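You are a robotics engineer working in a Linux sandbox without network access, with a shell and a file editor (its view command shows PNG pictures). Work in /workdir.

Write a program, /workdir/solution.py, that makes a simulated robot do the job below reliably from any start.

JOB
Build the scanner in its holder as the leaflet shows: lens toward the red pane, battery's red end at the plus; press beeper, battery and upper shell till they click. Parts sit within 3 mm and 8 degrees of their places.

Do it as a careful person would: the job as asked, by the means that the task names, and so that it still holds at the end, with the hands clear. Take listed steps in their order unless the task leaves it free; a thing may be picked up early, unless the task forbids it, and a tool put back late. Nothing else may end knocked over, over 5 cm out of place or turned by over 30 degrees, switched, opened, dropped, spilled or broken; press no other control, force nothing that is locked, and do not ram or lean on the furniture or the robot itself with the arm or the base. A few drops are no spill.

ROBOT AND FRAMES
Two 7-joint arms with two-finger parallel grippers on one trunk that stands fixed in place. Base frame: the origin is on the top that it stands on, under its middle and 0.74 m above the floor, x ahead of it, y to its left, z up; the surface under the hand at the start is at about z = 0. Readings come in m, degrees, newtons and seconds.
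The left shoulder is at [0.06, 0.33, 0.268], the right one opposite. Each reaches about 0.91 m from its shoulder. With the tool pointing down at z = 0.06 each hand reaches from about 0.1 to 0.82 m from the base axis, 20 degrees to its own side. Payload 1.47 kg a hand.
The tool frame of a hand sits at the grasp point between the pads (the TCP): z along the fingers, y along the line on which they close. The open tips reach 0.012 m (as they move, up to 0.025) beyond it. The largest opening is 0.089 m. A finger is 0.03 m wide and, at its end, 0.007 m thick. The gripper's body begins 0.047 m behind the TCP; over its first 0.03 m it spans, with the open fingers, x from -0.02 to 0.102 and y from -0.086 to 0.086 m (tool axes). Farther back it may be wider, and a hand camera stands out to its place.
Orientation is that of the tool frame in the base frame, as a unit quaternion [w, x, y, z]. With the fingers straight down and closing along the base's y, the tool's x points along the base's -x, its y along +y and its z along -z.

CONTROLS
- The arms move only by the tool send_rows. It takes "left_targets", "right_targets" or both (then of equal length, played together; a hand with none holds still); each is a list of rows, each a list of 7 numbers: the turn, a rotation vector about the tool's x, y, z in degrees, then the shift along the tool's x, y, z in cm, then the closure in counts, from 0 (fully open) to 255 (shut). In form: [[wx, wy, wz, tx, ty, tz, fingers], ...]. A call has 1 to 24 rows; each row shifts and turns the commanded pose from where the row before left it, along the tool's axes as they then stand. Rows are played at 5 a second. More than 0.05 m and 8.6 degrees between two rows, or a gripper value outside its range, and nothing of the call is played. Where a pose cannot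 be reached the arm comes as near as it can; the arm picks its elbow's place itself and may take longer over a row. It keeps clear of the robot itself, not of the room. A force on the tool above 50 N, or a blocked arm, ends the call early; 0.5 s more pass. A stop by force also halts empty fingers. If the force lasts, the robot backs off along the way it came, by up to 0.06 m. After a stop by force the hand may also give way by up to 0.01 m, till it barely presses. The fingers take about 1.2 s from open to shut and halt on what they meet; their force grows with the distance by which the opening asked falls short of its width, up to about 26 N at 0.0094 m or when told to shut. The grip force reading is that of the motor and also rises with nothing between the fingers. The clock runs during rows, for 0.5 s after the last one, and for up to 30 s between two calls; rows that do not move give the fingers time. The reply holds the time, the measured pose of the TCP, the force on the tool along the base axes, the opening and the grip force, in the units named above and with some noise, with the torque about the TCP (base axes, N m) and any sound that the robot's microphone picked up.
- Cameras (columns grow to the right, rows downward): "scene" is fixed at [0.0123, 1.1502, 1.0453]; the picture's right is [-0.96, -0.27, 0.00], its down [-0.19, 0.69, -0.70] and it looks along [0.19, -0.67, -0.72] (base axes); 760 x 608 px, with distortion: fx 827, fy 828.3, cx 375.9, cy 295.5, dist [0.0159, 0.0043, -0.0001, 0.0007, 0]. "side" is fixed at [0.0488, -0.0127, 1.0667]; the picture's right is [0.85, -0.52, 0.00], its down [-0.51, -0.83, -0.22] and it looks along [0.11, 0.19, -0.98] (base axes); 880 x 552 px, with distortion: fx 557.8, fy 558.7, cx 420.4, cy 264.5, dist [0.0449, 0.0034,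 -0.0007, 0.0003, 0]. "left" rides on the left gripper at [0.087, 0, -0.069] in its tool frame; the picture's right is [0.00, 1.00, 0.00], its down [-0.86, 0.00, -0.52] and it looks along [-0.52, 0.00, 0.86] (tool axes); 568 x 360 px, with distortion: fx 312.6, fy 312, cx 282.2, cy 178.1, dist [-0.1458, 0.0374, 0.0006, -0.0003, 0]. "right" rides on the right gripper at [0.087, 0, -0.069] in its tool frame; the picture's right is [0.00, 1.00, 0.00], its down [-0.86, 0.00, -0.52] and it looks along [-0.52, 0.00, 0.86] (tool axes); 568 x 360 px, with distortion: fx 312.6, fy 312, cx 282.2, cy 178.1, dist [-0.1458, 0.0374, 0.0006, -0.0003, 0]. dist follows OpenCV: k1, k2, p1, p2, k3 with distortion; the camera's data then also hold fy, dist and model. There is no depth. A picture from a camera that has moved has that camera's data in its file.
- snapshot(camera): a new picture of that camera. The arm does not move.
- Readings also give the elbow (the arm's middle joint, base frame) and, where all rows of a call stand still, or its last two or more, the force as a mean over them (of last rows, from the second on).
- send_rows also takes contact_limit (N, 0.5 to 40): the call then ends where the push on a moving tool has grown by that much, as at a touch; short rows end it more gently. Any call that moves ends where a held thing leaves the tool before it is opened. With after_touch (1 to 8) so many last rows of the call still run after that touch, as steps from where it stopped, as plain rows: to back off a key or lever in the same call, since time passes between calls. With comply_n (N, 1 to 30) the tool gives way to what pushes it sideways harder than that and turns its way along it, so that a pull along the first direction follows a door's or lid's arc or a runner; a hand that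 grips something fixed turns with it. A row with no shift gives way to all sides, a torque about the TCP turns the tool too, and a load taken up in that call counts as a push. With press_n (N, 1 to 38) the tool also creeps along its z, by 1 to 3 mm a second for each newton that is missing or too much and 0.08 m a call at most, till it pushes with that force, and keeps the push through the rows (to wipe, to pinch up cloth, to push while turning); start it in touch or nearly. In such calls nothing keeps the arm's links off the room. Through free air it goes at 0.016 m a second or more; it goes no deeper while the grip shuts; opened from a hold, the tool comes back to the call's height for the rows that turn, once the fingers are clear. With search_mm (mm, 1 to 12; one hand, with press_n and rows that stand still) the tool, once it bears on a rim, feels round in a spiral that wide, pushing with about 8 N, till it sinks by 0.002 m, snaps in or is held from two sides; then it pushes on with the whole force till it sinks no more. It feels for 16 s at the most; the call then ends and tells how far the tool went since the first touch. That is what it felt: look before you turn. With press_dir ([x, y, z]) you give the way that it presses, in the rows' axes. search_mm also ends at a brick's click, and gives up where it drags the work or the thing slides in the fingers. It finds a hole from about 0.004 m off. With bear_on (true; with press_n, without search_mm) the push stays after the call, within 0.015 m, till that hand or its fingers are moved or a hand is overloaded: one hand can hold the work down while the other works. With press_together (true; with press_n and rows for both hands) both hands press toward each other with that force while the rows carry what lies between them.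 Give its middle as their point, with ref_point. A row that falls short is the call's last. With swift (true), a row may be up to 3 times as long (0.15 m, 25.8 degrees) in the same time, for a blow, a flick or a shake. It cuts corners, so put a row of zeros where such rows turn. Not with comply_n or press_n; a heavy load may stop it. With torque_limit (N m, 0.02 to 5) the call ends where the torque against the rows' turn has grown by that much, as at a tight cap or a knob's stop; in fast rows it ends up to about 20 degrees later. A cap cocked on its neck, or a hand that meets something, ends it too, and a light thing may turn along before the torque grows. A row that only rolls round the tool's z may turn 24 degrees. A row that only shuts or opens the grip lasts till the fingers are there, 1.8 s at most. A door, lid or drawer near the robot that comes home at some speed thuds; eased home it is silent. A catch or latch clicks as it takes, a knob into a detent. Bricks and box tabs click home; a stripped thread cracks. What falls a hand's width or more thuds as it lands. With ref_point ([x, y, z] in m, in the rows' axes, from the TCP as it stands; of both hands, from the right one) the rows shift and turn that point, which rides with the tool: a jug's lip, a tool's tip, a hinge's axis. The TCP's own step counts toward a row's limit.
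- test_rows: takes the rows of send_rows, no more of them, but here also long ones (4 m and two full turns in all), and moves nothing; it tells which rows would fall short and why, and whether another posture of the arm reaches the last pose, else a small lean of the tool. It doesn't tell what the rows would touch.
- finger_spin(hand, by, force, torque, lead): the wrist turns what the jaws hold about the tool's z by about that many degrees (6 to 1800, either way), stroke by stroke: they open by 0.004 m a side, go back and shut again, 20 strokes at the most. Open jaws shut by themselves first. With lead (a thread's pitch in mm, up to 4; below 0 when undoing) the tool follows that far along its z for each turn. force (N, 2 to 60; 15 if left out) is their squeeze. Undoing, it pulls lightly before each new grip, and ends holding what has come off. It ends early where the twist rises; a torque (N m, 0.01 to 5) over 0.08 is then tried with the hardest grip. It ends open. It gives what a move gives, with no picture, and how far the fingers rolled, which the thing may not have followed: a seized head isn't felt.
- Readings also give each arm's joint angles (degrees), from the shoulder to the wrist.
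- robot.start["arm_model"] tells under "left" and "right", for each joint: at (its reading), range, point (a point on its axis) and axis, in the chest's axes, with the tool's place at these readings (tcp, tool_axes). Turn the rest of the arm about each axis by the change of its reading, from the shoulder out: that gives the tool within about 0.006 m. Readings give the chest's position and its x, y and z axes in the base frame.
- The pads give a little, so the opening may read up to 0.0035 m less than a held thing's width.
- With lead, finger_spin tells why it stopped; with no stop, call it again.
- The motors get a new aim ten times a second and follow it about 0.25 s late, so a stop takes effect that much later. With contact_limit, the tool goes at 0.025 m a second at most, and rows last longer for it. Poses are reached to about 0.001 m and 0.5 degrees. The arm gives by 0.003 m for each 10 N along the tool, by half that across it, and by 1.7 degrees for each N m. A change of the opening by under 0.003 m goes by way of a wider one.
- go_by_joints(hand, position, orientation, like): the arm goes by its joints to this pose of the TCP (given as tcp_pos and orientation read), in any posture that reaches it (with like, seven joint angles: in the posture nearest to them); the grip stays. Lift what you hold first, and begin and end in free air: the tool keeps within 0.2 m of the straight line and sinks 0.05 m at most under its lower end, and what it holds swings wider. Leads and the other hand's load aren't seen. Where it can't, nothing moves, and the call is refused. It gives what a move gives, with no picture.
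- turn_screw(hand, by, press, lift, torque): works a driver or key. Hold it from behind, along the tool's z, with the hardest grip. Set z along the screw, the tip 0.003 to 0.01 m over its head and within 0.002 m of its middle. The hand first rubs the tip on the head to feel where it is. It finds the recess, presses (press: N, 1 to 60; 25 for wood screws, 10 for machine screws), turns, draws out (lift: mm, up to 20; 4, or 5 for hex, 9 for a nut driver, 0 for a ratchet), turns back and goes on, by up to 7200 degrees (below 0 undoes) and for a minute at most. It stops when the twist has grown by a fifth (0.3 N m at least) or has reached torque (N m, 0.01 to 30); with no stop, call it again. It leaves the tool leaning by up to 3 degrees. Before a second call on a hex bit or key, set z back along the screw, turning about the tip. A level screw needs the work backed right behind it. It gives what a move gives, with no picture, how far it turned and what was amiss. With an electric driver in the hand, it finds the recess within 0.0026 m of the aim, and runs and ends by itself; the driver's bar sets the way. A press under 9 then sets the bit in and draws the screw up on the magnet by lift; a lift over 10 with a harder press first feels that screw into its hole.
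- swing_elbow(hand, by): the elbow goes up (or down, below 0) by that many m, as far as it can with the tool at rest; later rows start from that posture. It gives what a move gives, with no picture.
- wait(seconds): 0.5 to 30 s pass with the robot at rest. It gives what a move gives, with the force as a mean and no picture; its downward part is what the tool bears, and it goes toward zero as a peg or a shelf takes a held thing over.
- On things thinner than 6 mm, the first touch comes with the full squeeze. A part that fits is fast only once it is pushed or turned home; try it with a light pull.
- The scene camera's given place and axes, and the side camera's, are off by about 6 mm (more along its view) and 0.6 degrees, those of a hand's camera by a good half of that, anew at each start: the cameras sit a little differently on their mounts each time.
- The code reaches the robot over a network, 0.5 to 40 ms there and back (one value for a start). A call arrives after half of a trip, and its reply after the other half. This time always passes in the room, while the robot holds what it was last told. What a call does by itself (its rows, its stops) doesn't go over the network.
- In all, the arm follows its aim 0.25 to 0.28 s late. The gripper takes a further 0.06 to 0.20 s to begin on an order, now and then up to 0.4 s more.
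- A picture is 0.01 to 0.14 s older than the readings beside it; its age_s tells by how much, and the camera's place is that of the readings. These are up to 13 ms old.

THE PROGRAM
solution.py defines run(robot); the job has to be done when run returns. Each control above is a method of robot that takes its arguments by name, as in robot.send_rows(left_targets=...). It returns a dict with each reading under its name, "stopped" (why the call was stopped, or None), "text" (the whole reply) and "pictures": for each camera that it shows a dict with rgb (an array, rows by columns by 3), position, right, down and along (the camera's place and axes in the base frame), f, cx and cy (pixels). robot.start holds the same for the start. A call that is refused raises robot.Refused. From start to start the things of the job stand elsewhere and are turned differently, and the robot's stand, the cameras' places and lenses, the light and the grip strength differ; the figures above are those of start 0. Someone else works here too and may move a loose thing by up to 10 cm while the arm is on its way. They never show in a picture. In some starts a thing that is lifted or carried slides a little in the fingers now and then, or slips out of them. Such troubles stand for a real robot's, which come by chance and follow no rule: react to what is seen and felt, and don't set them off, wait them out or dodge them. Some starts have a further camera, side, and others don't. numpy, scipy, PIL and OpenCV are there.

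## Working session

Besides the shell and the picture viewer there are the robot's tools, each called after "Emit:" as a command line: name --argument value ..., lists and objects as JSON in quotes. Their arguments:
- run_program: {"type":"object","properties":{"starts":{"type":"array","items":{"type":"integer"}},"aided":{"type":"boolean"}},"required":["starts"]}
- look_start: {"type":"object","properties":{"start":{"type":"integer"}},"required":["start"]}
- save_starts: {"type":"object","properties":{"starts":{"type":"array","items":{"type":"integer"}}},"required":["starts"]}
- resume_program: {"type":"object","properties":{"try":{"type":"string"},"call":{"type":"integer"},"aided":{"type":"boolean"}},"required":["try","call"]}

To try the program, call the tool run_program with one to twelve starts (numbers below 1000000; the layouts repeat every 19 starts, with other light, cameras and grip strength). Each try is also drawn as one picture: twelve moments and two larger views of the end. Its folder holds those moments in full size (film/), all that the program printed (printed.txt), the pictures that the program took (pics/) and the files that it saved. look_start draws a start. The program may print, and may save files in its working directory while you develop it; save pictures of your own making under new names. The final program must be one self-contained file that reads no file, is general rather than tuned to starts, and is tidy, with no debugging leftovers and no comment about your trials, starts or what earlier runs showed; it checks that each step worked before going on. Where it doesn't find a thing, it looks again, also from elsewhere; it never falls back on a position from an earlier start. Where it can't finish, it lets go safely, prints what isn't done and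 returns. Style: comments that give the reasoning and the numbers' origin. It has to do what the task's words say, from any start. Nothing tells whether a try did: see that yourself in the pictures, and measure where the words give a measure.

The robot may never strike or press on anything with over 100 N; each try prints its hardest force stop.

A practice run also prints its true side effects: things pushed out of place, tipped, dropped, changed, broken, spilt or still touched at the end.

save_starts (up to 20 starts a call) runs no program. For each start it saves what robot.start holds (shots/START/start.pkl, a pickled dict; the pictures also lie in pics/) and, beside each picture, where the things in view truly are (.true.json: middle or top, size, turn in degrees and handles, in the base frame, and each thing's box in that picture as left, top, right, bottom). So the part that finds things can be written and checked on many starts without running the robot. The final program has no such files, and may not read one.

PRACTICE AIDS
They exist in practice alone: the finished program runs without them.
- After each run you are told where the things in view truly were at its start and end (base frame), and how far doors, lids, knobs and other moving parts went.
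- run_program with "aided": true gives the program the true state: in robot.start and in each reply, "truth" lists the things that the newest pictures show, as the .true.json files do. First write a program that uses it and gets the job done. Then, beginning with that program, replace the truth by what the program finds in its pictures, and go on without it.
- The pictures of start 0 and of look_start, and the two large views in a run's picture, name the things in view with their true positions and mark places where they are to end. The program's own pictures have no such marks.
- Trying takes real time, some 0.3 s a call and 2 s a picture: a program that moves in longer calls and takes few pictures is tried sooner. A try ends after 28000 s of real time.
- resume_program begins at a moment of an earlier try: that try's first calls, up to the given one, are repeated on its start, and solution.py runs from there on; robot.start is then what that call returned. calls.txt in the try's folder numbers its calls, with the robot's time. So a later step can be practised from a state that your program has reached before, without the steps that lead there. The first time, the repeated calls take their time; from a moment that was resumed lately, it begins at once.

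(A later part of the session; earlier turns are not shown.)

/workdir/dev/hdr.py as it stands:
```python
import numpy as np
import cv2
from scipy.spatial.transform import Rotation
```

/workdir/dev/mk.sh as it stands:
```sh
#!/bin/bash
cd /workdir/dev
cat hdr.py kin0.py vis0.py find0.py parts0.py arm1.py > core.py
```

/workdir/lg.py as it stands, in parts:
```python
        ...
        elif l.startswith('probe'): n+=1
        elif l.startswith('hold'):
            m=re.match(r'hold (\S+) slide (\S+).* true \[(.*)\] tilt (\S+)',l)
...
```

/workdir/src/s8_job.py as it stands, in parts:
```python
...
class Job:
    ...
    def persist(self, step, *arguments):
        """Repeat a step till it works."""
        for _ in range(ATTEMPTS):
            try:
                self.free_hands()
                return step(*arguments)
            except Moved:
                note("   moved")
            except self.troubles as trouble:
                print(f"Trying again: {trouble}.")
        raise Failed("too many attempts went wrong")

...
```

```bash
cd /workdir; sed -i "s/l.startswith('hold'):/l.startswith('hold '):/" lg.py; python3 lg.py 025 | sed 's/Trying again: //g; s/ | neither arm can take the circuit board where it lies.//g' | cut -c1-1300
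```

```text
## 025_start29
  circuit board call 142: probes 0 relay | BARRED right hand would fall short: row 6, 7, 8 (row 6: the arm would meet the robot's body; short by 0.004 m and 0.0 degrees; no  | the right arm cannot reach down there. | Stopped: too many attempts went wrong. | Not fitted: circuit board, beeper, trigger switch, trigger, battery, contact plate, upper shell.
## 025_start31
  lower shell call 49: probes 1 hold 0.56 slide 0.1 w 36.0 true [-0.11 0.3 -0.11] tilt 0
  red pane call 96: probes 1 confirm 0.52 <err [ 0.11 1.46 -0.5 ] yaw 1.2 tilt 0> | hold 0.89 slide 2.5 w 30.2 true [ 0.17 -0.5 2.49] tilt 0
  lamp lens call 118: probes 2 hold 0.66 slide -1.7 w 14.3 true [-1.09 0.14 0.4 ] tilt 0
  circuit board call 145: probes 1 confirm 0.00 <err [ 69.4 -112.96 -0.5 ] yaw -49.9 tilt 0> | search circuit board 1.13 [ 239.09 -298.85 -0. ] yaw 168.2 tilt 0.0 <err [-0.91 0.15 -0.5 ] yaw 0.2 tilt 0> | moved
  beeper call 181: probes 1 the fingers did not get a proper hold of the beeper.
  trigger switch call 218: probes 0 call 230 go_by_joints stopped (left hand): the held thing left the tool; the commanded pose is now the measured one ['heard: thud'] | the trigger switch slipped out of the fingers. | search trigger switch 0.95 [221.27 -15.35 12. ] yaw 0.2 tilt 0.0 <err [-15.73 48.65 17.5 ] yaw 14.2 tilt 90> | confirm 0.50 <err [-25.89 58.17 17.5 ] yaw -73.9 tilt 90> | search trigger switch 1.10 [239.74 -55.32 -0. ] yaw 70.6 tilt 0.0 <err [2.74 8.68 5.5 ] yaw 84.6 tilt 90> | moved | moved | moved | confirm 0.42 <err [-2.24 5.06 5.5 ] yaw -6.9 tilt 90> | search trigger switch 1.20 [241.5 -58.16 0. ] yaw 67.5 tilt 0.0 <err [4.5 5.84 5.5 ] yaw 81.5 tilt 90> | moved | confirm 0.45 <err [-1.8 5.34 5.5 ] yaw -7.2 tilt 90> | search trigger switch 1.18 [241.52 -58.49 0. ]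 yaw 65.8 tilt 0.0 <err [4.52 5.51 5.5 ] yaw 79.8 tilt 90> | moved | confirm 0.46 <err [-1.61 5.16 5.5 ] yaw -6.8 tilt 90> | search trigger switch 1.18 [241.23 -58.26 0. ] yaw 66.5 tilt 0.0 <err [4.23 5.74 5.5 ] yaw 80.5 tilt 90> | moved | confirm 0.48 <err [3.3 2.96 5.5 ] yaw -5.5 tilt 90> | search trigger switch 1.18 [241.2 -58.15 0. ] yaw 66.8 tilt 0.0 <err [4.2 5.85 5.5 ] yaw 80.8 tilt 90> | moved | confirm 0.45 <err [-1.2 5.26 5.5 ] yaw -7.1 tilt 90> | search trigger switch 1.17 [238.78 -59.38 -0. 
## 025_start32
  scan engine call 72: probes 0 88 left | the scan engine slipped out of the fingers. | search scan engine 0.54 [228.46 -15.03 12. ] yaw 66.1 tilt 0.0 <err [-90.56 -43.08 -12.95] yaw -173.9 tilt 116> | search scan engine 0.69 [224.23 -35.47 12. ] yaw -99.9 tilt 0.0 <err [-94.76 -63.42 -12.95] yaw 20.1 tilt 116> | the scan engine was not found. | search scan engine 0.56 [228.53 -15.54 12. ] yaw 66.3 tilt 0.0 <err [-90.49 -43.59 -12.95] yaw -173.7 tilt 116> | search scan engine 0.70 [224. -35.41 12. ] yaw -102.1 tilt 0.0 <err [-94.99 -63.36 -12.95] yaw 17.9 tilt 116> | the scan engine was not found. | search scan engine 0.53 [229.43 -15.74 12. ] yaw 66.0 tilt 0.0 <err [-89.59 -43.79 -12.95] yaw -174.0 tilt 116> | search scan engine 0.67 [223.44 -34.97 12. ] yaw -100.3 tilt 0.0 <err [-95.55 -62.93 -12.95] yaw 19.7 tilt 116> | the scan engine was not found. | search scan engine 0.53 [229.33 -15.6 12. ] yaw 66.8 tilt 0.0 <err [-89.69 -43.65 -12.95] yaw -173.2 tilt 116> | search scan engine 0.70 [223.96 -35.13 12. ] yaw -101.7 tilt 0.0 <err [-95.03 -63.08 -12.95] yaw 18.3 tilt 116> | the scan engine was not found. | search scan engine 0.54 [227.91 -15.21 12. ] yaw 66.5 tilt 0.0 <err [-91.11 -43.26 -12.95] yaw -173.5 tilt 116> | search scan engine 0.63 [223.91 -36.81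 12. ] yaw -113.9 ti
## 025_start33
  scan engine call 72: probes 1 hold 0.78 slide 2.4 w 20.9 true [-0.65 0.54 2.15] tilt 0
  circuit board call 140: probes 1 hold 0.81 slide 3.7 w 14.4 true [-0.89 -0.08 3.39] tilt 0
  beeper call 162: probes 1 relay | moved
  trigger call 231: probes 1 confirm 0.08 <err [ -4.43 -55.68 -0. ] yaw 7.6 tilt 0> | search trigger 1.64 [469.58 95.14 -0. ] yaw 105.4 tilt 0.0 <err [-0.38 -1. -0. ] yaw -0.6 tilt 0> | moved
  battery call 265: probes 1 289 left
  upper shell call 317: probes 7 hold 0.78 slide -0.1 w 36.0 true [-0.81 -0.22 1.62] tilt 3 | The scanner is built.
## 025_start34
  scan engine call 71: probes 1 the scan engine slipped out of the fingers. | search scan engine 1.16 [218.06 51.34 0. ] yaw 93.6 tilt 0.0 <err [ 1.07 -0.71 0.05] yaw 1.6 tilt 0> | 103 left | the scan engine slipped out of the fingers. | search scan engine 1.24 [216.57 51.84 0. ] yaw 91.9 tilt 0.0 <err [ 0.57 -1.21 0.05] yaw -2.1 tilt 0>
  red pane call 131: probes 18 hold 0.88 slide 1.4 w 30.2 true [-0.11 -0.06 1.04] tilt 3 | hold 0.88 slide 1.4 w 30.2 true [-0.25 0.04 0.94] tilt 3
  circuit board call 226: probes 1 hold 0.75 slide 3.5 w 13.9 true [-0.35 -0.62 3.74] tilt 0
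  beeper call 248: probes 0 259 left | the beeper slipped out of the fingers. | search beeper 1.10 [ 418.51 -139.07 0. ] yaw -5.0 tilt 0.0 <err [ 2.51 -2.07 2.05] yaw 10.0 tilt 90> | confirm 0.52 <err [ 0.83 -3.33 2.05] yaw 7.8 tilt 90> | both <err [ 0.56 -3.08 2.05] yaw 10.0 tilt 90> | the fingers did not get a proper hold of the beeper. | both <err [ 0.09 -3.48 3.05] yaw 6.0 tilt 90> | the fingers did not get a proper hold of the beeper. | both <err [ 1.43 -2.98 3.05] yaw 6.0 tilt 90> | the fingers did not get a proper hold of the beeper. | confirm 0.43 <err [ 4.59 -1.11 3.05] yaw -3.1 tilt 90> | search beeper 1.26 [ 413. -136.75 -0. ] yaw -4.8 tilt 0.0 <err [-0. 1.25 3.05] yaw 5.2 tilt 90> | moved | confirm 0.40 <err [ 4.48 -1.19 3.05] yaw 3.7 tilt 90> | search beeper 1.24 [ 412.99 -136.84 0. ] yaw 3.5 tilt 0.0 <err [-0.01 1.16 3.05] yaw 13.5 tilt 90> | moved | confirm 0.52 <err [-0.69 2.2 3.05] yaw 13.5 tilt 90> | confirm 0.50 <err [-0.96 -4.03 3.05] yaw -8.7 tilt 90> | both <err [-0.84 -3.58 3.05] yaw 13.5 tilt 90> | the fingers did not get a proper hold of the beeper. | confirm 0.44 <err [-0.09 -2.75 3.05] yaw -10.3 tilt 90> | search beeper 1.27 [ 412.72 -136.32 0. ] yaw -6.7 tilt 0.0 <err [-0.28 1.68 3.05] yaw 6.3 tilt 90> | moved | both <err [ 0.74 -2.99 3.05] yaw 6.3 til
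## 025_start35
  trigger switch call 189: probes 1 hold 0.84 slide 2.0 w 9.0 true [ 0.27 -0.53 1.58] tilt 0
  trigger call 211: probes 22 REFUSED | the trigger does not go into its seat. | the trigger slipped out of the fingers. | search trigger 1.64 [189.9 356.92 -0. ] yaw 168.1 tilt 0.0 <err [ 0.04 0.89 -0. ] yaw -0.9 tilt 0> | relay | moved | REFUSED
  upper shell call 381: probes 74 394 left | the upper shell slipped out of the fingers. | search upper shell 1.72 [ 90.4 602.5 -0. ] yaw -87.4 tilt 0.0 <err [-0.56 0.7 -0.45] yaw -0.4 tilt 0> | the upper shell does not go into its seat. | confirm 0.54 <err [-1.67 -0.15 -0.45] yaw 0.1 tilt 0> | hold 0.65 slide 2.4 w 35.7 true [-0.94 -0.15 1.5 ] tilt 3 | hold 0.67 slide -0.1 w 35.7 true [-0.82 0.25 -0.63] tilt 4 | the upper shell does not go into its seat. | 528 left | the upper shell slipped out of the fingers. | search upper shell 1.53 [322.17 452.68 -0. ] yaw 53.5 tilt 0.0 <err [-0.99 -0.45 -0.45] yaw -1.5 tilt 0> | confirm 0.54 <err [-1.18 0.65 -0.45] yaw -0.1 tilt 0> | the upper shell does not go into its seat. | hold 0.66 slide 2.4 w 35.7 true [-1.9 0.15 1.46] tilt 3 | The scanner is built.
```

```bash
cd /workdir; ls; ls src; wc -l src/*.py; cat src/mk.sh 2>/dev/null || cat mk.sh
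```

```text
dev
gam.py
lg.py
mont.py
pics
runs
shots
solution.py
src
start0
tr.py
devhooks.py
ed.py
lib.py
mk.sh
old_s2.txt
s0_hdr.py
s1_geo.py
s2_things.py
s3_vis.py
s4_table.py
s5_kin.py
s6_arm.py
s7_plan.py
s8_job.py
t1.py
t10.py
t11.py
t2.py
t3.py
t4.py
t5.py
t6.py
t7.py
t8.py
t9.py
    64 src/devhooks.py
     3 src/ed.py
    24 src/lib.py
     8 src/s0_hdr.py
   207 src/s1_geo.py
   150 src/s2_things.py
   250 src/s3_vis.py
   132 src/s4_table.py
    75 src/s5_kin.py
   356 src/s6_arm.py
   150 src/s7_plan.py
   360 src/s8_job.py
    19 src/t1.py
    17 src/t10.py
    14 src/t11.py
    31 src/t2.py
    19 src/t3.py
    12 src/t4.py
    12 src/t5.py
     4 src/t6.py
    29 src/t7.py
    18 src/t8.py
    17 src/t9.py
  1971 total
#!/bin/bash
# mk.sh dev [extra files] | final
cd /workdir/src
if [ "$1" = final ]; then cat s[0-9]_*.py | grep -v '^ *note(' > ../solution.py; else shift; cat s[0-9]_*.py devhooks.py "$@" > ../solution.py; fi
python3 -c "import ast;ast.parse(open('../solution.py').read())" && wc -l ../solution.py
```

```bash
cd /workdir/src; cat s0_hdr.py s1_geo.py s2_things.py
```

```text
"""Build the hand scanner in its holder, in the leaflet's order."""
import copy
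from collections import namedtuple

import cv2
import numpy as np
from scipy.spatial.transform import Rotation

MM = 1e-3
UP = np.array([0.0, 0.0, 1.0])


class Failed(Exception):
    """A step did not work out; the text says how."""


# -------------------------------------------------------------------------------------------------
# Geometry. Lengths are in m and angles in degrees, unless a comment or a name says otherwise.

def unit(v):
    v = np.asarray(v, float)
    return v / np.maximum(np.linalg.norm(v, axis=-1, keepdims=True), 1e-12)


def spin(axis, angle):
    """Rotation matrices about an axis; both arguments may be stacks."""
    vec = np.asarray(axis, float) * np.radians(angle)[..., None]
    return Rotation.from_rotvec(vec.reshape(-1, 3)).as_matrix().reshape(vec.shape[:-1] + (3, 3))


def apply(R, v):
    return np.einsum("...ij,...j->...i", R, v)


def dot(a, b):
    return (a * b).sum(-1)


def wrap(angle):
    return (angle + 180) % 360 - 180


def angle_about(axis, a, b):
    """The turn about an axis that takes a to b."""
    return np.degrees(np.arctan2(dot(axis, np.cross(a, b)), dot(a, b) - dot(a, axis) * dot(b, axis)))


def bearing(v):
    return float(np.degrees(np.arctan2(v[1], v[0])))


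def grid(xs, ys):
    return np.stack(np.meshgrid(xs, ys), -1)


class Pose:
    """A rigid placement: rotation R and translation t."""

    def __init__(self, R=np.eye(3), t=(0, 0, 0)):
        self.R, self.t = np.array(R, float), np.array(t, float)

    @staticmethod
    def flat(x, y, z=0.0, yaw=0.0):
        return Pose(spin(UP, yaw), (x, y, z))

    def __mul__(self, other):
        return Pose(self.R @ other.R, self.R @ other.t + self.t)

    def __call__(self, points):
        return np.asarray(points, float) @ self.R.T + self.t

    def inv(self):
        return Pose(self.R.T, -self.R.T @ self.t)

    def shifted(self, by):
        return Pose(self.R, self.t + by)

    def raised(self, by):
        return self.shifted(UP * by)

    @property
    def yaw(self):
        return bearing((self.R[0, 0] + self.R[1, 1], self.R[1, 0] - self.R[0, 1]))

    @property
    def tilt(self):
        return float(np.degrees(np.arccos(np.clip(self.R[2, 2], -1, 1))))

    def gap(self, other):
        """Distance and angle to another pose."""
        return (float(np.linalg.norm(self.t - other.t)),
                float(np.degrees(Rotation.from_matrix(self.R.T @ other.R).magnitude())))


def at(x, y, z=0.0, yaw=0.0):
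    """A placement given in mm and degrees."""
    return Pose.flat(x * MM, y * MM, z * MM, yaw)


def about_x(angle):
    return Pose(spin([1, 0, 0], angle))


def about_y(angle):
    return Pose(spin([0, 1, 0], angle))


def rect(x0, x1, y0, y1):
    return np.array([(x0, y0), (x1, y0), (x1, y1), (x0, y1)], float)


def circle(x, y, radius, sides=24):
    a = np.arange(sides) * 2 * np.pi / sides
    return np.c_[x + radius * np.cos(a), y + radius * np.sin(a)]


def inside(points, polygon):
    """Which of the 2D points lie inside the polygon."""
    a, b = polygon, np.roll(polygon, -1, 0)
    x, y = points[:, None, 0], points[:, None, 1]
    slope = (b[:, 0] - a[:, 0]) / np.where(a[:, 1] == b[:, 1], 1, b[:, 1] - a[:, 1])
    return (((a[:, 1] > y) != (b[:, 1] > y)) & (x < a[:, 0] + (y - a[:, 1]) * slope)).sum(1) % 2 == 1


class Prism:
    """An outline (mm) drawn out from z0 to z1; with z0 == z1 it is a flat mark.

    edges says which of its edges show in pictures: t(op), b(ottom), u(pright).
    Without a colour it may look like anything.
    """

    def __init__(self, outline, z0, z1, colour=None, edges="tbu", place=Pose()):
        v = np.array(outline, float) * MM
        if np.sum(v[:, 0] * np.roll(v[:, 1], -1) - v[:, 1] * np.roll(v[:, 0], -1)) < 0:
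            v = v[::-1]
        self.v, self.e, self.z0, self.z1 = v, np.roll(v, -1, 0) - v, z0 * MM, z1 * MM
        self.colour, self.edges, self.place = colour, edges, place
        self.corners = place(np.vstack([np.c_[v, np.full(len(v), z)] for z in (self.z0, self.z1)]))

    def edge_list(self):
        """(from, to, one face's normal, the other's, whether it shows only as a silhouette)."""
        n = unit(np.c_[self.e[:, 1], -self.e[:, 0], np.zeros(len(self.v))])
        flat = self.z0 == self.z1
        for i, (a, e) in enumerate(zip(self.v, self.e)):
            if "t" in self.edges:
                yield np.r_[a, self.z1], np.r_[a + e, self.z1], UP, UP if flat else n[i], False
            if "b" in self.edges and not flat:
                yield np.r_[a, self.z0], np.r_[a + e, self.z0], -UP, n[i], False
            if "u" in self.edges and not flat:
                yield np.r_[a, self.z0], np.r_[a, self.z1], n[i - 1], n[i], n[i - 1] @ n[i] > 0.6

    def hit(self, eye, rays):
        """At which multiple of its length each ray from the eye meets the prism; inf if it misses."""
        p, d = self.place.inv()(eye), rays @ self.place.R
        d[d == 0] = 1e-15
        box = (np.array([[*self.v.min(0), self.z0], [*self.v.max(0), self.z1]])[:, None] - p) / d
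        near = np.flatnonzero(box.min(0).max(1) <= box.max(0).min(1) + 1e-9)
        d, w = d[near], self.v - p[:2]
        det = d[:, None, 0] * self.e[:, 1] - d[:, None, 1] * self.e[:, 0] + 1e-18
        t = (w[:, 0] * self.e[:, 1] - w[:, 1] * self.e[:, 0]) / det
        s = (w[:, 0] * d[:, None, 1] - w[:, 1] * d[:, None, 0]) / det
        z = p[2] + t * d[:, None, 2]
        side = np.where((t > 0) & (s >= 0) & (s <= 1) & (z >= self.z0) & (z <= self.z1), t, np.inf).min(1)
        cap = (np.clip(p[2], self.z0, self.z1) - p[2]) / d[:, 2]
        depth = np.full(len(rays), np.inf)
        depth[near] = np.where((cap > 0) & inside(p[:2] + cap[:, None] * d[:, :2], self.v), cap, side)
        return depth


class Shape:
    """A thing made of prisms, with points sampled along its edges every so many mm."""

    def __init__(self, prisms, spacing=1.2):
        self.prisms = prisms
        self.solids = [p for p in prisms if p.z1 > p.z0]
        self.corners = np.vstack([p.corners for p in prisms])
        self.colours = sorted({p.colour for p in prisms if p.colour})
        rows = []
        for prism in prisms:
            R = prism.place.R
            for a, b, n1, n2, smooth in prism.edge_list():
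                count = max(1, round(np.linalg.norm(b - a) / (spacing * MM)))
                for s in (np.arange(count) + 0.5) / count:
                    rows.append(np.r_[prism.place(a + s * (b - a)), R @ unit(b - a), R @ n1, R @ n2, smooth])
        rows = np.array(rows).reshape(-1, 13)
        self.points, self.along, self.n1, self.n2 = (rows[:, i:i + 3] for i in (0, 3, 6, 9))
        self.smooth = rows[:, 12] > 0

    def placed(self, pose):
        return [Prism(p.v / MM, p.z0 / MM, p.z1 / MM, p.colour, p.edges, pose * p.place) for p in self.prisms]

    def hides(self, points, eye):
        hidden = np.zeros(len(points), bool)
        for solid in self.solids:
            hidden[~hidden] = solid.hit(eye, points[~hidden] - eye) < 1
        return hidden

    def paint(self, eye, rays):
        """For each ray: whether it meets the shape, and the colour of what it meets first."""
        depth = np.array([prism.hit(eye, rays) for prism in self.prisms])
        met = np.isfinite(depth.min(0))
        return met, np.where(met, np.array([str(p.colour) for p in self.prisms])[depth.argmin(0)], "")

    def visible(self, pose, view, others=()):
        """Indices of the edge points that the view shows, with others (shape, pose) in the way."""
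        eye = pose.inv()(view.pose.t)
        f1, f2 = dot(eye - self.points, self.n1) > 0, dot(eye - self.points, self.n2) > 0
        keep = np.flatnonzero(np.where(self.smooth, f1 != f2, f1 | f2))
        keep = keep[view.shows(pose(self.points[keep]))]
        lifted = self.points[keep] + 0.05 * MM * (self.n1[keep] + self.n2[keep])
        hidden = self.hides(lifted, eye)
        for shape, place in others:
            back = place.inv()
            hidden |= shape.hides(back(pose(lifted)), back(view.pose.t))
        return keep[~hidden]


# -------------------------------------------------------------------------------------------------
# The things. Sizes are in mm, measured in the hand cameras' pictures. Each thing's frame lies under
# the middle of its bounding box; the holder shares the frame of the shell that it takes.

class Part(Shape):
    """A part of the scanner.

    seat: its place in the lower shell's frame. grip: where the middle between the fingertips goes,
    with the fingers closing along its y. width: what they meet there (mm). period: the turn that
    leaves the part looking the same. in_rack: where the rack keeps it. press: where to press it
    (mm) if it has to click. guided: the height over its seat (mm) under which a push
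    leads it in rather than tilting it in the fingers. low: the height at which to let go.
    """

    def __init__(self, name, prisms, seat, grip, width, period=360, in_rack=None, press=(), guided=11, low=1.5):
        super().__init__(prisms)
        self.name, self.seat, self.grip, self.width = name, seat, grip, width * MM
        self.period, self.in_rack, self.press = period, in_rack, np.array(press) * MM
        self.guided, self.low = guided * MM, low * MM

    def twins(self, pose):
        """All poses in which the part looks as it does in this one."""
        return [pose * at(0, 0, 0, turn) for turn in range(0, 360, self.period)]


def block(x0, x1, y0, y1, z0, z1, colour, edges="tbu", place=Pose()):
    return Prism(rect(x0, x1, y0, y1), z0, z1, colour, edges, place)


def mark(outline, z, colour, place=Pose(), edges="t"):
    return Prism(outline, z, z, colour, edges, place)


def pocket(x0, x1, y0, y1, z0, z1, place=Pose()):
    """The four thin walls of a pocket in the shell; only their crests show."""
    walls = [(x0, x0 + 1, y0, y1), (x1 - 1, x1, y0, y1), (x0, x1, y0, y0 + 1), (x0, x1, y1 - 1, y1)]
    return [block(*wall, z0, z1, "shell", "t", place) for wall in walls]


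OUTLINE = [(-38.3, 87.5), (-42.5, 85.1), (-52.2, 48.4), (-49.1, 43.2), (-7.7, 32.8), (2.0, 26.2), (2.0, -68.4),
           (-2.8, -75.8), (-2.8, -83.3), (1.2, -87.4), (39.2, -87.4), (43.2, -83.1), (43.2, -75.6), (38.0, -68.1),
           (38.0, 16.8), (47.2, 31.0), (51.8, 47.8), (50.8, 58.3), (42.3, 66.9)]
BEVELLED = [(-37.6, 85.6), (-41.1, 83.9), (-50.4, 48.6), (-48.0, 44.6), (-7.1, 34.3), (3.6, 27.0), (3.6, -68.8),
            (-1.2, -76.2), (-1.2, -82.6), (1.9, -85.9), (38.4, -85.9), (41.6, -82.5), (41.6, -76.0),
            (36.4, -68.5), (36.4, 17.3), (45.7, 31.6), (50.2, 48.0), (49.3, 57.6), (41.5, 65.4)]
LOWER_WALLS = [
    [(-50.3, 54.7), (-52, 48.3), (-48.9, 43.2), (-7.5, 32.7), (2.1, 26.3), (2.1, 21.2), (4.3, 21.2), (4.3, 27.5),
     (-6.7, 34.9), (-47.1, 45.1), (-49.4, 48.9), (-48, 54.1)],
    [(2.2, 4), (2.1, -68.3), (-2.8, -75.9), (-2.8, -83.3), (1.3, -87.5), (10.5, -87.5), (10.5, -85), (2, -85),
     (-0.5, -82.4), (-0.5, -76.6), (4.4, -69), (4.5, 4)],
    [(29.7, -87.4), (39.2, -87.4), (43.1, -83.2), (43.1, -75.8), (37.9, -68.2), (37.9, 16.7), (47.3, 31.3),
     (51.8, 47.6), (50.8, 58.2), (42.6, 66.5), (24, 71.2), (23.4, 69), (41.3, 64.5), (48.6, 57.2), (49.5, 47.4),
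     (45.3, 32.4), (35.6, 17.2), (35.6, -69), (40.6, -76.4), (40.6, -82.1), (38.1, -84.9), (29.7, -84.9)],
    [(15.4, 74.2), (-37.6, 87.6), (-42.2, 84.9), (-43.8, 78.8), (-41.5, 78.2), (-40.2, 83.4), (-37.4, 85),
     (14.8, 71.8)]]
HEAD = at(0, 0, 0, -15)  # the scanner's head is bent against its handle
PLATE_TOP, RACK_TOP = 12.0, 8.0  # of the holder and the rack
FLOOR, RIM = 4.8, 16.6  # of the lower shell

LOWER = Part(
    "lower shell",
    [Prism(OUTLINE, 2.3, FLOOR, "shell", "b"), Prism(BEVELLED, 0, 2.3, "shell", ""),
     mark(rect(12, 28, -16.5, -5.5), FLOOR + 0.1, "plus")]
    + pocket(-52.1, -25.4, 38.4, 66.1, FLOOR, 12.8, HEAD) + pocket(12.7, 27.4, 2.7, 22.4, FLOOR, 11.7)
    + [Prism(wall, FLOOR, RIM, "shell", "t") for wall in LOWER_WALLS]
    # The battery's two contacts, then the five tongues that guide the upper shell.
    + [block(15, 25, y - 0.6, y + 0.6, FLOOR, 20.5, None, "t") for y in (-3.2, -71.5)]
    + [block(-40.5, -31.5, y - 1, y + 1, FLOOR, 22, "shell", "", HEAD) for y in (34, 70)]
    + [block(31.5, 33.5, 44.5, 54, FLOOR, 22, "shell", "", HEAD)]
    + [block(x - 1, x + 1, -66, -57, FLOOR, 22, "shell", "") for x in (6.5, 33.5)],
    seat=Pose(), grip=at(20, -25, 5, 90), width=36, guided=8)

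# The seated parts stand 9 to 11 mm over the shell's rim, so the fingertips take their top 8 mm.
# Grips are set off sideways where the 30 mm wide fingers would land on a neighbour, and the three
# plates are held by their ends because no finger fits in beside their faces.
# The engine's lens sits in its black front, which looks along -x and so toward the pane.
ENGINE = Part(
    "scan engine",
    [block(-10.3, 10.3, -10.75, 10.75, 0, 22, "metal"), mark(rect(-10.3, -3.7, -9.5, 9.5), 22.1, "black"),
     mark(rect(-9.5, 9.5, -9.5, 9.5), 0.1, "black", at(-10.3, 0, 11) * about_y(-90), "")],
    seat=HEAD * at(-38.78, 52.27, FLOOR), grip=at(0, 0, 14, 90), width=20.6)
PANE = Part(
    "red pane", [block(-14.9, 14.9, -1.9, 1.9, 0, 23, "ruby")],
    seat=HEAD * at(-57.5, 52.27, FLOOR, 90), grip=at(0, 4, 15, 90), width=30, period=180,
    in_rack=at(-24.6, -45, RACK_TOP))
LENS = Part(
    "lamp lens", [block(-6.9, 6.9, -1.9, 1.9, 0, 23, "lime")],
    seat=HEAD * at(0.15, 70.1, FLOOR), grip=at(0, 0, 15, 90), width=14, period=180, in_rack=at(-24.6, 0, RACK_TOP))
BOARD = Part(
    "circuit board",
    [block(-25.6, 25.6, -12.6, 12.6, 0, 1.6, "green", "t")]
    + [mark(circle(x, y, 2.4), 1.7, None) for x, y in ((-20.7, -6.0), (20.45, 3.9))]
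    + [mark(rect(*chip), 2.4, None)
       for chip in ((-23.6, -18.5, 1.4, 8.7), (18.9, 23.1, -9.7, -4.4), (1.8, 9, 7.8, 11.1))]
    + [Prism(circle(9, -2, 8), 1.6, 6, None, "t"), mark(circle(9, -2, 6.3), 6.1, "green"),
       block(-15.5, -1.8, -7.7, 7.7, 1.6, 17, "metal", "tu")],
    seat=HEAD * at(3.78, 52.3, 8.8), grip=at(-8.65, -3, 10, 90), width=13.7, guided=5)
BEEPER = Part(
    "beeper", [Prism(circle(0, 0, 5.45), 0, 16, "black"), mark(circle(0, 0, 1.75, 12), 16.1, None)],
    seat=BOARD.seat * at(9, -2, 1.6), grip=at(7, -0.4, 10.5, -3), width=11, period=30, press=[(7, 0, 16)])
SWITCH = Part(
    "trigger switch", [block(-4.5, 4.5, -7, 7, 0, 21, "white")],
    seat=at(20, 12.56, FLOOR), grip=at(0, 3, 14, 90), width=9, period=180)
TRIGGER = Part(
    "trigger",
    [Prism([(8.4, -10.8), (8.4, 10.8), (4.5, 10.8), (4.5, 7.3), (-4.4, 7.3), (-5.6, 1.1), (-8.7, -6.1), (-8.3, -7.3),
            (4.5, -7.3), (4.5, -10.8)], 0, 22, "orange")],
    seat=at(0.45, 12.56, FLOOR), grip=at(-2, 0, 14), width=21.6)
# The battery's red end and the shell's plus both lie toward +y.
BATTERY = Part(
    "battery",
    [Prism(circle(0, 0, 9), y0, y1, colour, place=at(0, 0, 9) * about_x(-90))
     for y0, y1, colour in ((-32.5, 20, "blue"), (20, 32.5, "red"))],
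    seat=at(20.04, -37.2, 7.6), grip=at(0, 0, 6, 90), width=18, in_rack=at(30.7, 0, RACK_TOP), press=[(0, 0, 18)],
    guided=8, low=5.5)  # the fingers land on the shell's rim 4 mm before the battery is down
CONTACT = Part(
    "contact plate",
    [block(-11.9, 11.9, -1.9, 1.9, 0, 23, "steel")] + [block(x, x + 5, -2, 2, 1, 23.1, "gold", "") for x in (-8, 3)],
    seat=at(20.08, -82.2, FLOOR), grip=at(0, -4, 15, 90), width=24, period=180, in_rack=at(-24.6, 45, RACK_TOP))
UPPER = Part(
    "upper shell",
    [Prism(OUTLINE, 0, 15.5, "shell", "tb"), Prism(BEVELLED, 15.5, 17, "shell", ""),
     mark(rect(-22, 22, -9, 9), 17.1, "label", at(0.4, 54.2, 0, -15))]
    + [mark(rect(9.2, 31.3, -10.9 - 8 * k, -7.9 - 8 * k), 17.1, "shell") for k in range(7)],
    seat=at(0, 0, 16.7), grip=at(20, -13, 5, 90), width=36,
    press=[(18, 15, 17), (-25, 60, 17), (28, 48, 17), (20, -62, 17)], guided=8, low=3)

# In the leaflet's order.
PARTS = [LOWER, ENGINE, PANE, LENS, BOARD, BEEPER, SWITCH, TRIGGER, BATTERY, CONTACT, UPPER]

HOLDER = Shape(
    [block(-71.6, 71.5, -102.8, 106.2, 0, PLATE_TOP, "steel", ""), mark(OUTLINE, PLATE_TOP + 0.01, "yellow")]
    + [Prism(circle(x, y, 5, 8), PLATE_TOP, PLATE_TOP + 11, None, "")
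       for x, y in ((-47, 85), (-13.5, 87), (-28, 34.5), (54, 37.5), (-2.5, -61), (44, -61), (6.5, -91), (34.7, -91))])
RACK = Shape(
    [block(-55, 55, -70, 70, 0, RACK_TOP, "wood", "t")]
    + [block(x, x + 4, -28, 28, RACK_TOP, 13, "wood", "t") for x in (16.9, 40.6)]
    + [block(-24.6 + side * half - 3, -24.6 + side * half + 3, y - 4.5, y + 4.5, RACK_TOP, 16, "wood", "")
       for y, half in ((-45, 14.9), (0, 6.9), (45, 11.9)) for side in (1, -1)])
# The empty rack looks nearly the same from both ends; with its parts it does not.
FULL_RACK = Shape(RACK.prisms + [prism for part in (BATTERY, PANE, LENS) for prism in part.placed(part.in_rack)])

# The leaflet is a leaning sheet on a flat foot; its frame lies under the middle of its lower edge.
# Only its lowest strip counts for colour, since the rest is full of print.
LEAFLET_WIDTH, LEAFLET_HEIGHT, LEAFLET_SLOPE = 420.0, 265.0, 60.0
LEAFLET = Shape([mark(rect(-210, 210, 0, 306), -0.1, None, about_x(LEAFLET_SLOPE)),
                 mark(rect(-210, 210, 0, 70), 0, "paper", about_x(LEAFLET_SLOPE), ""),
                 mark(rect(-210, 210, 0, 193), 0, None, edges="")], spacing=5)
```

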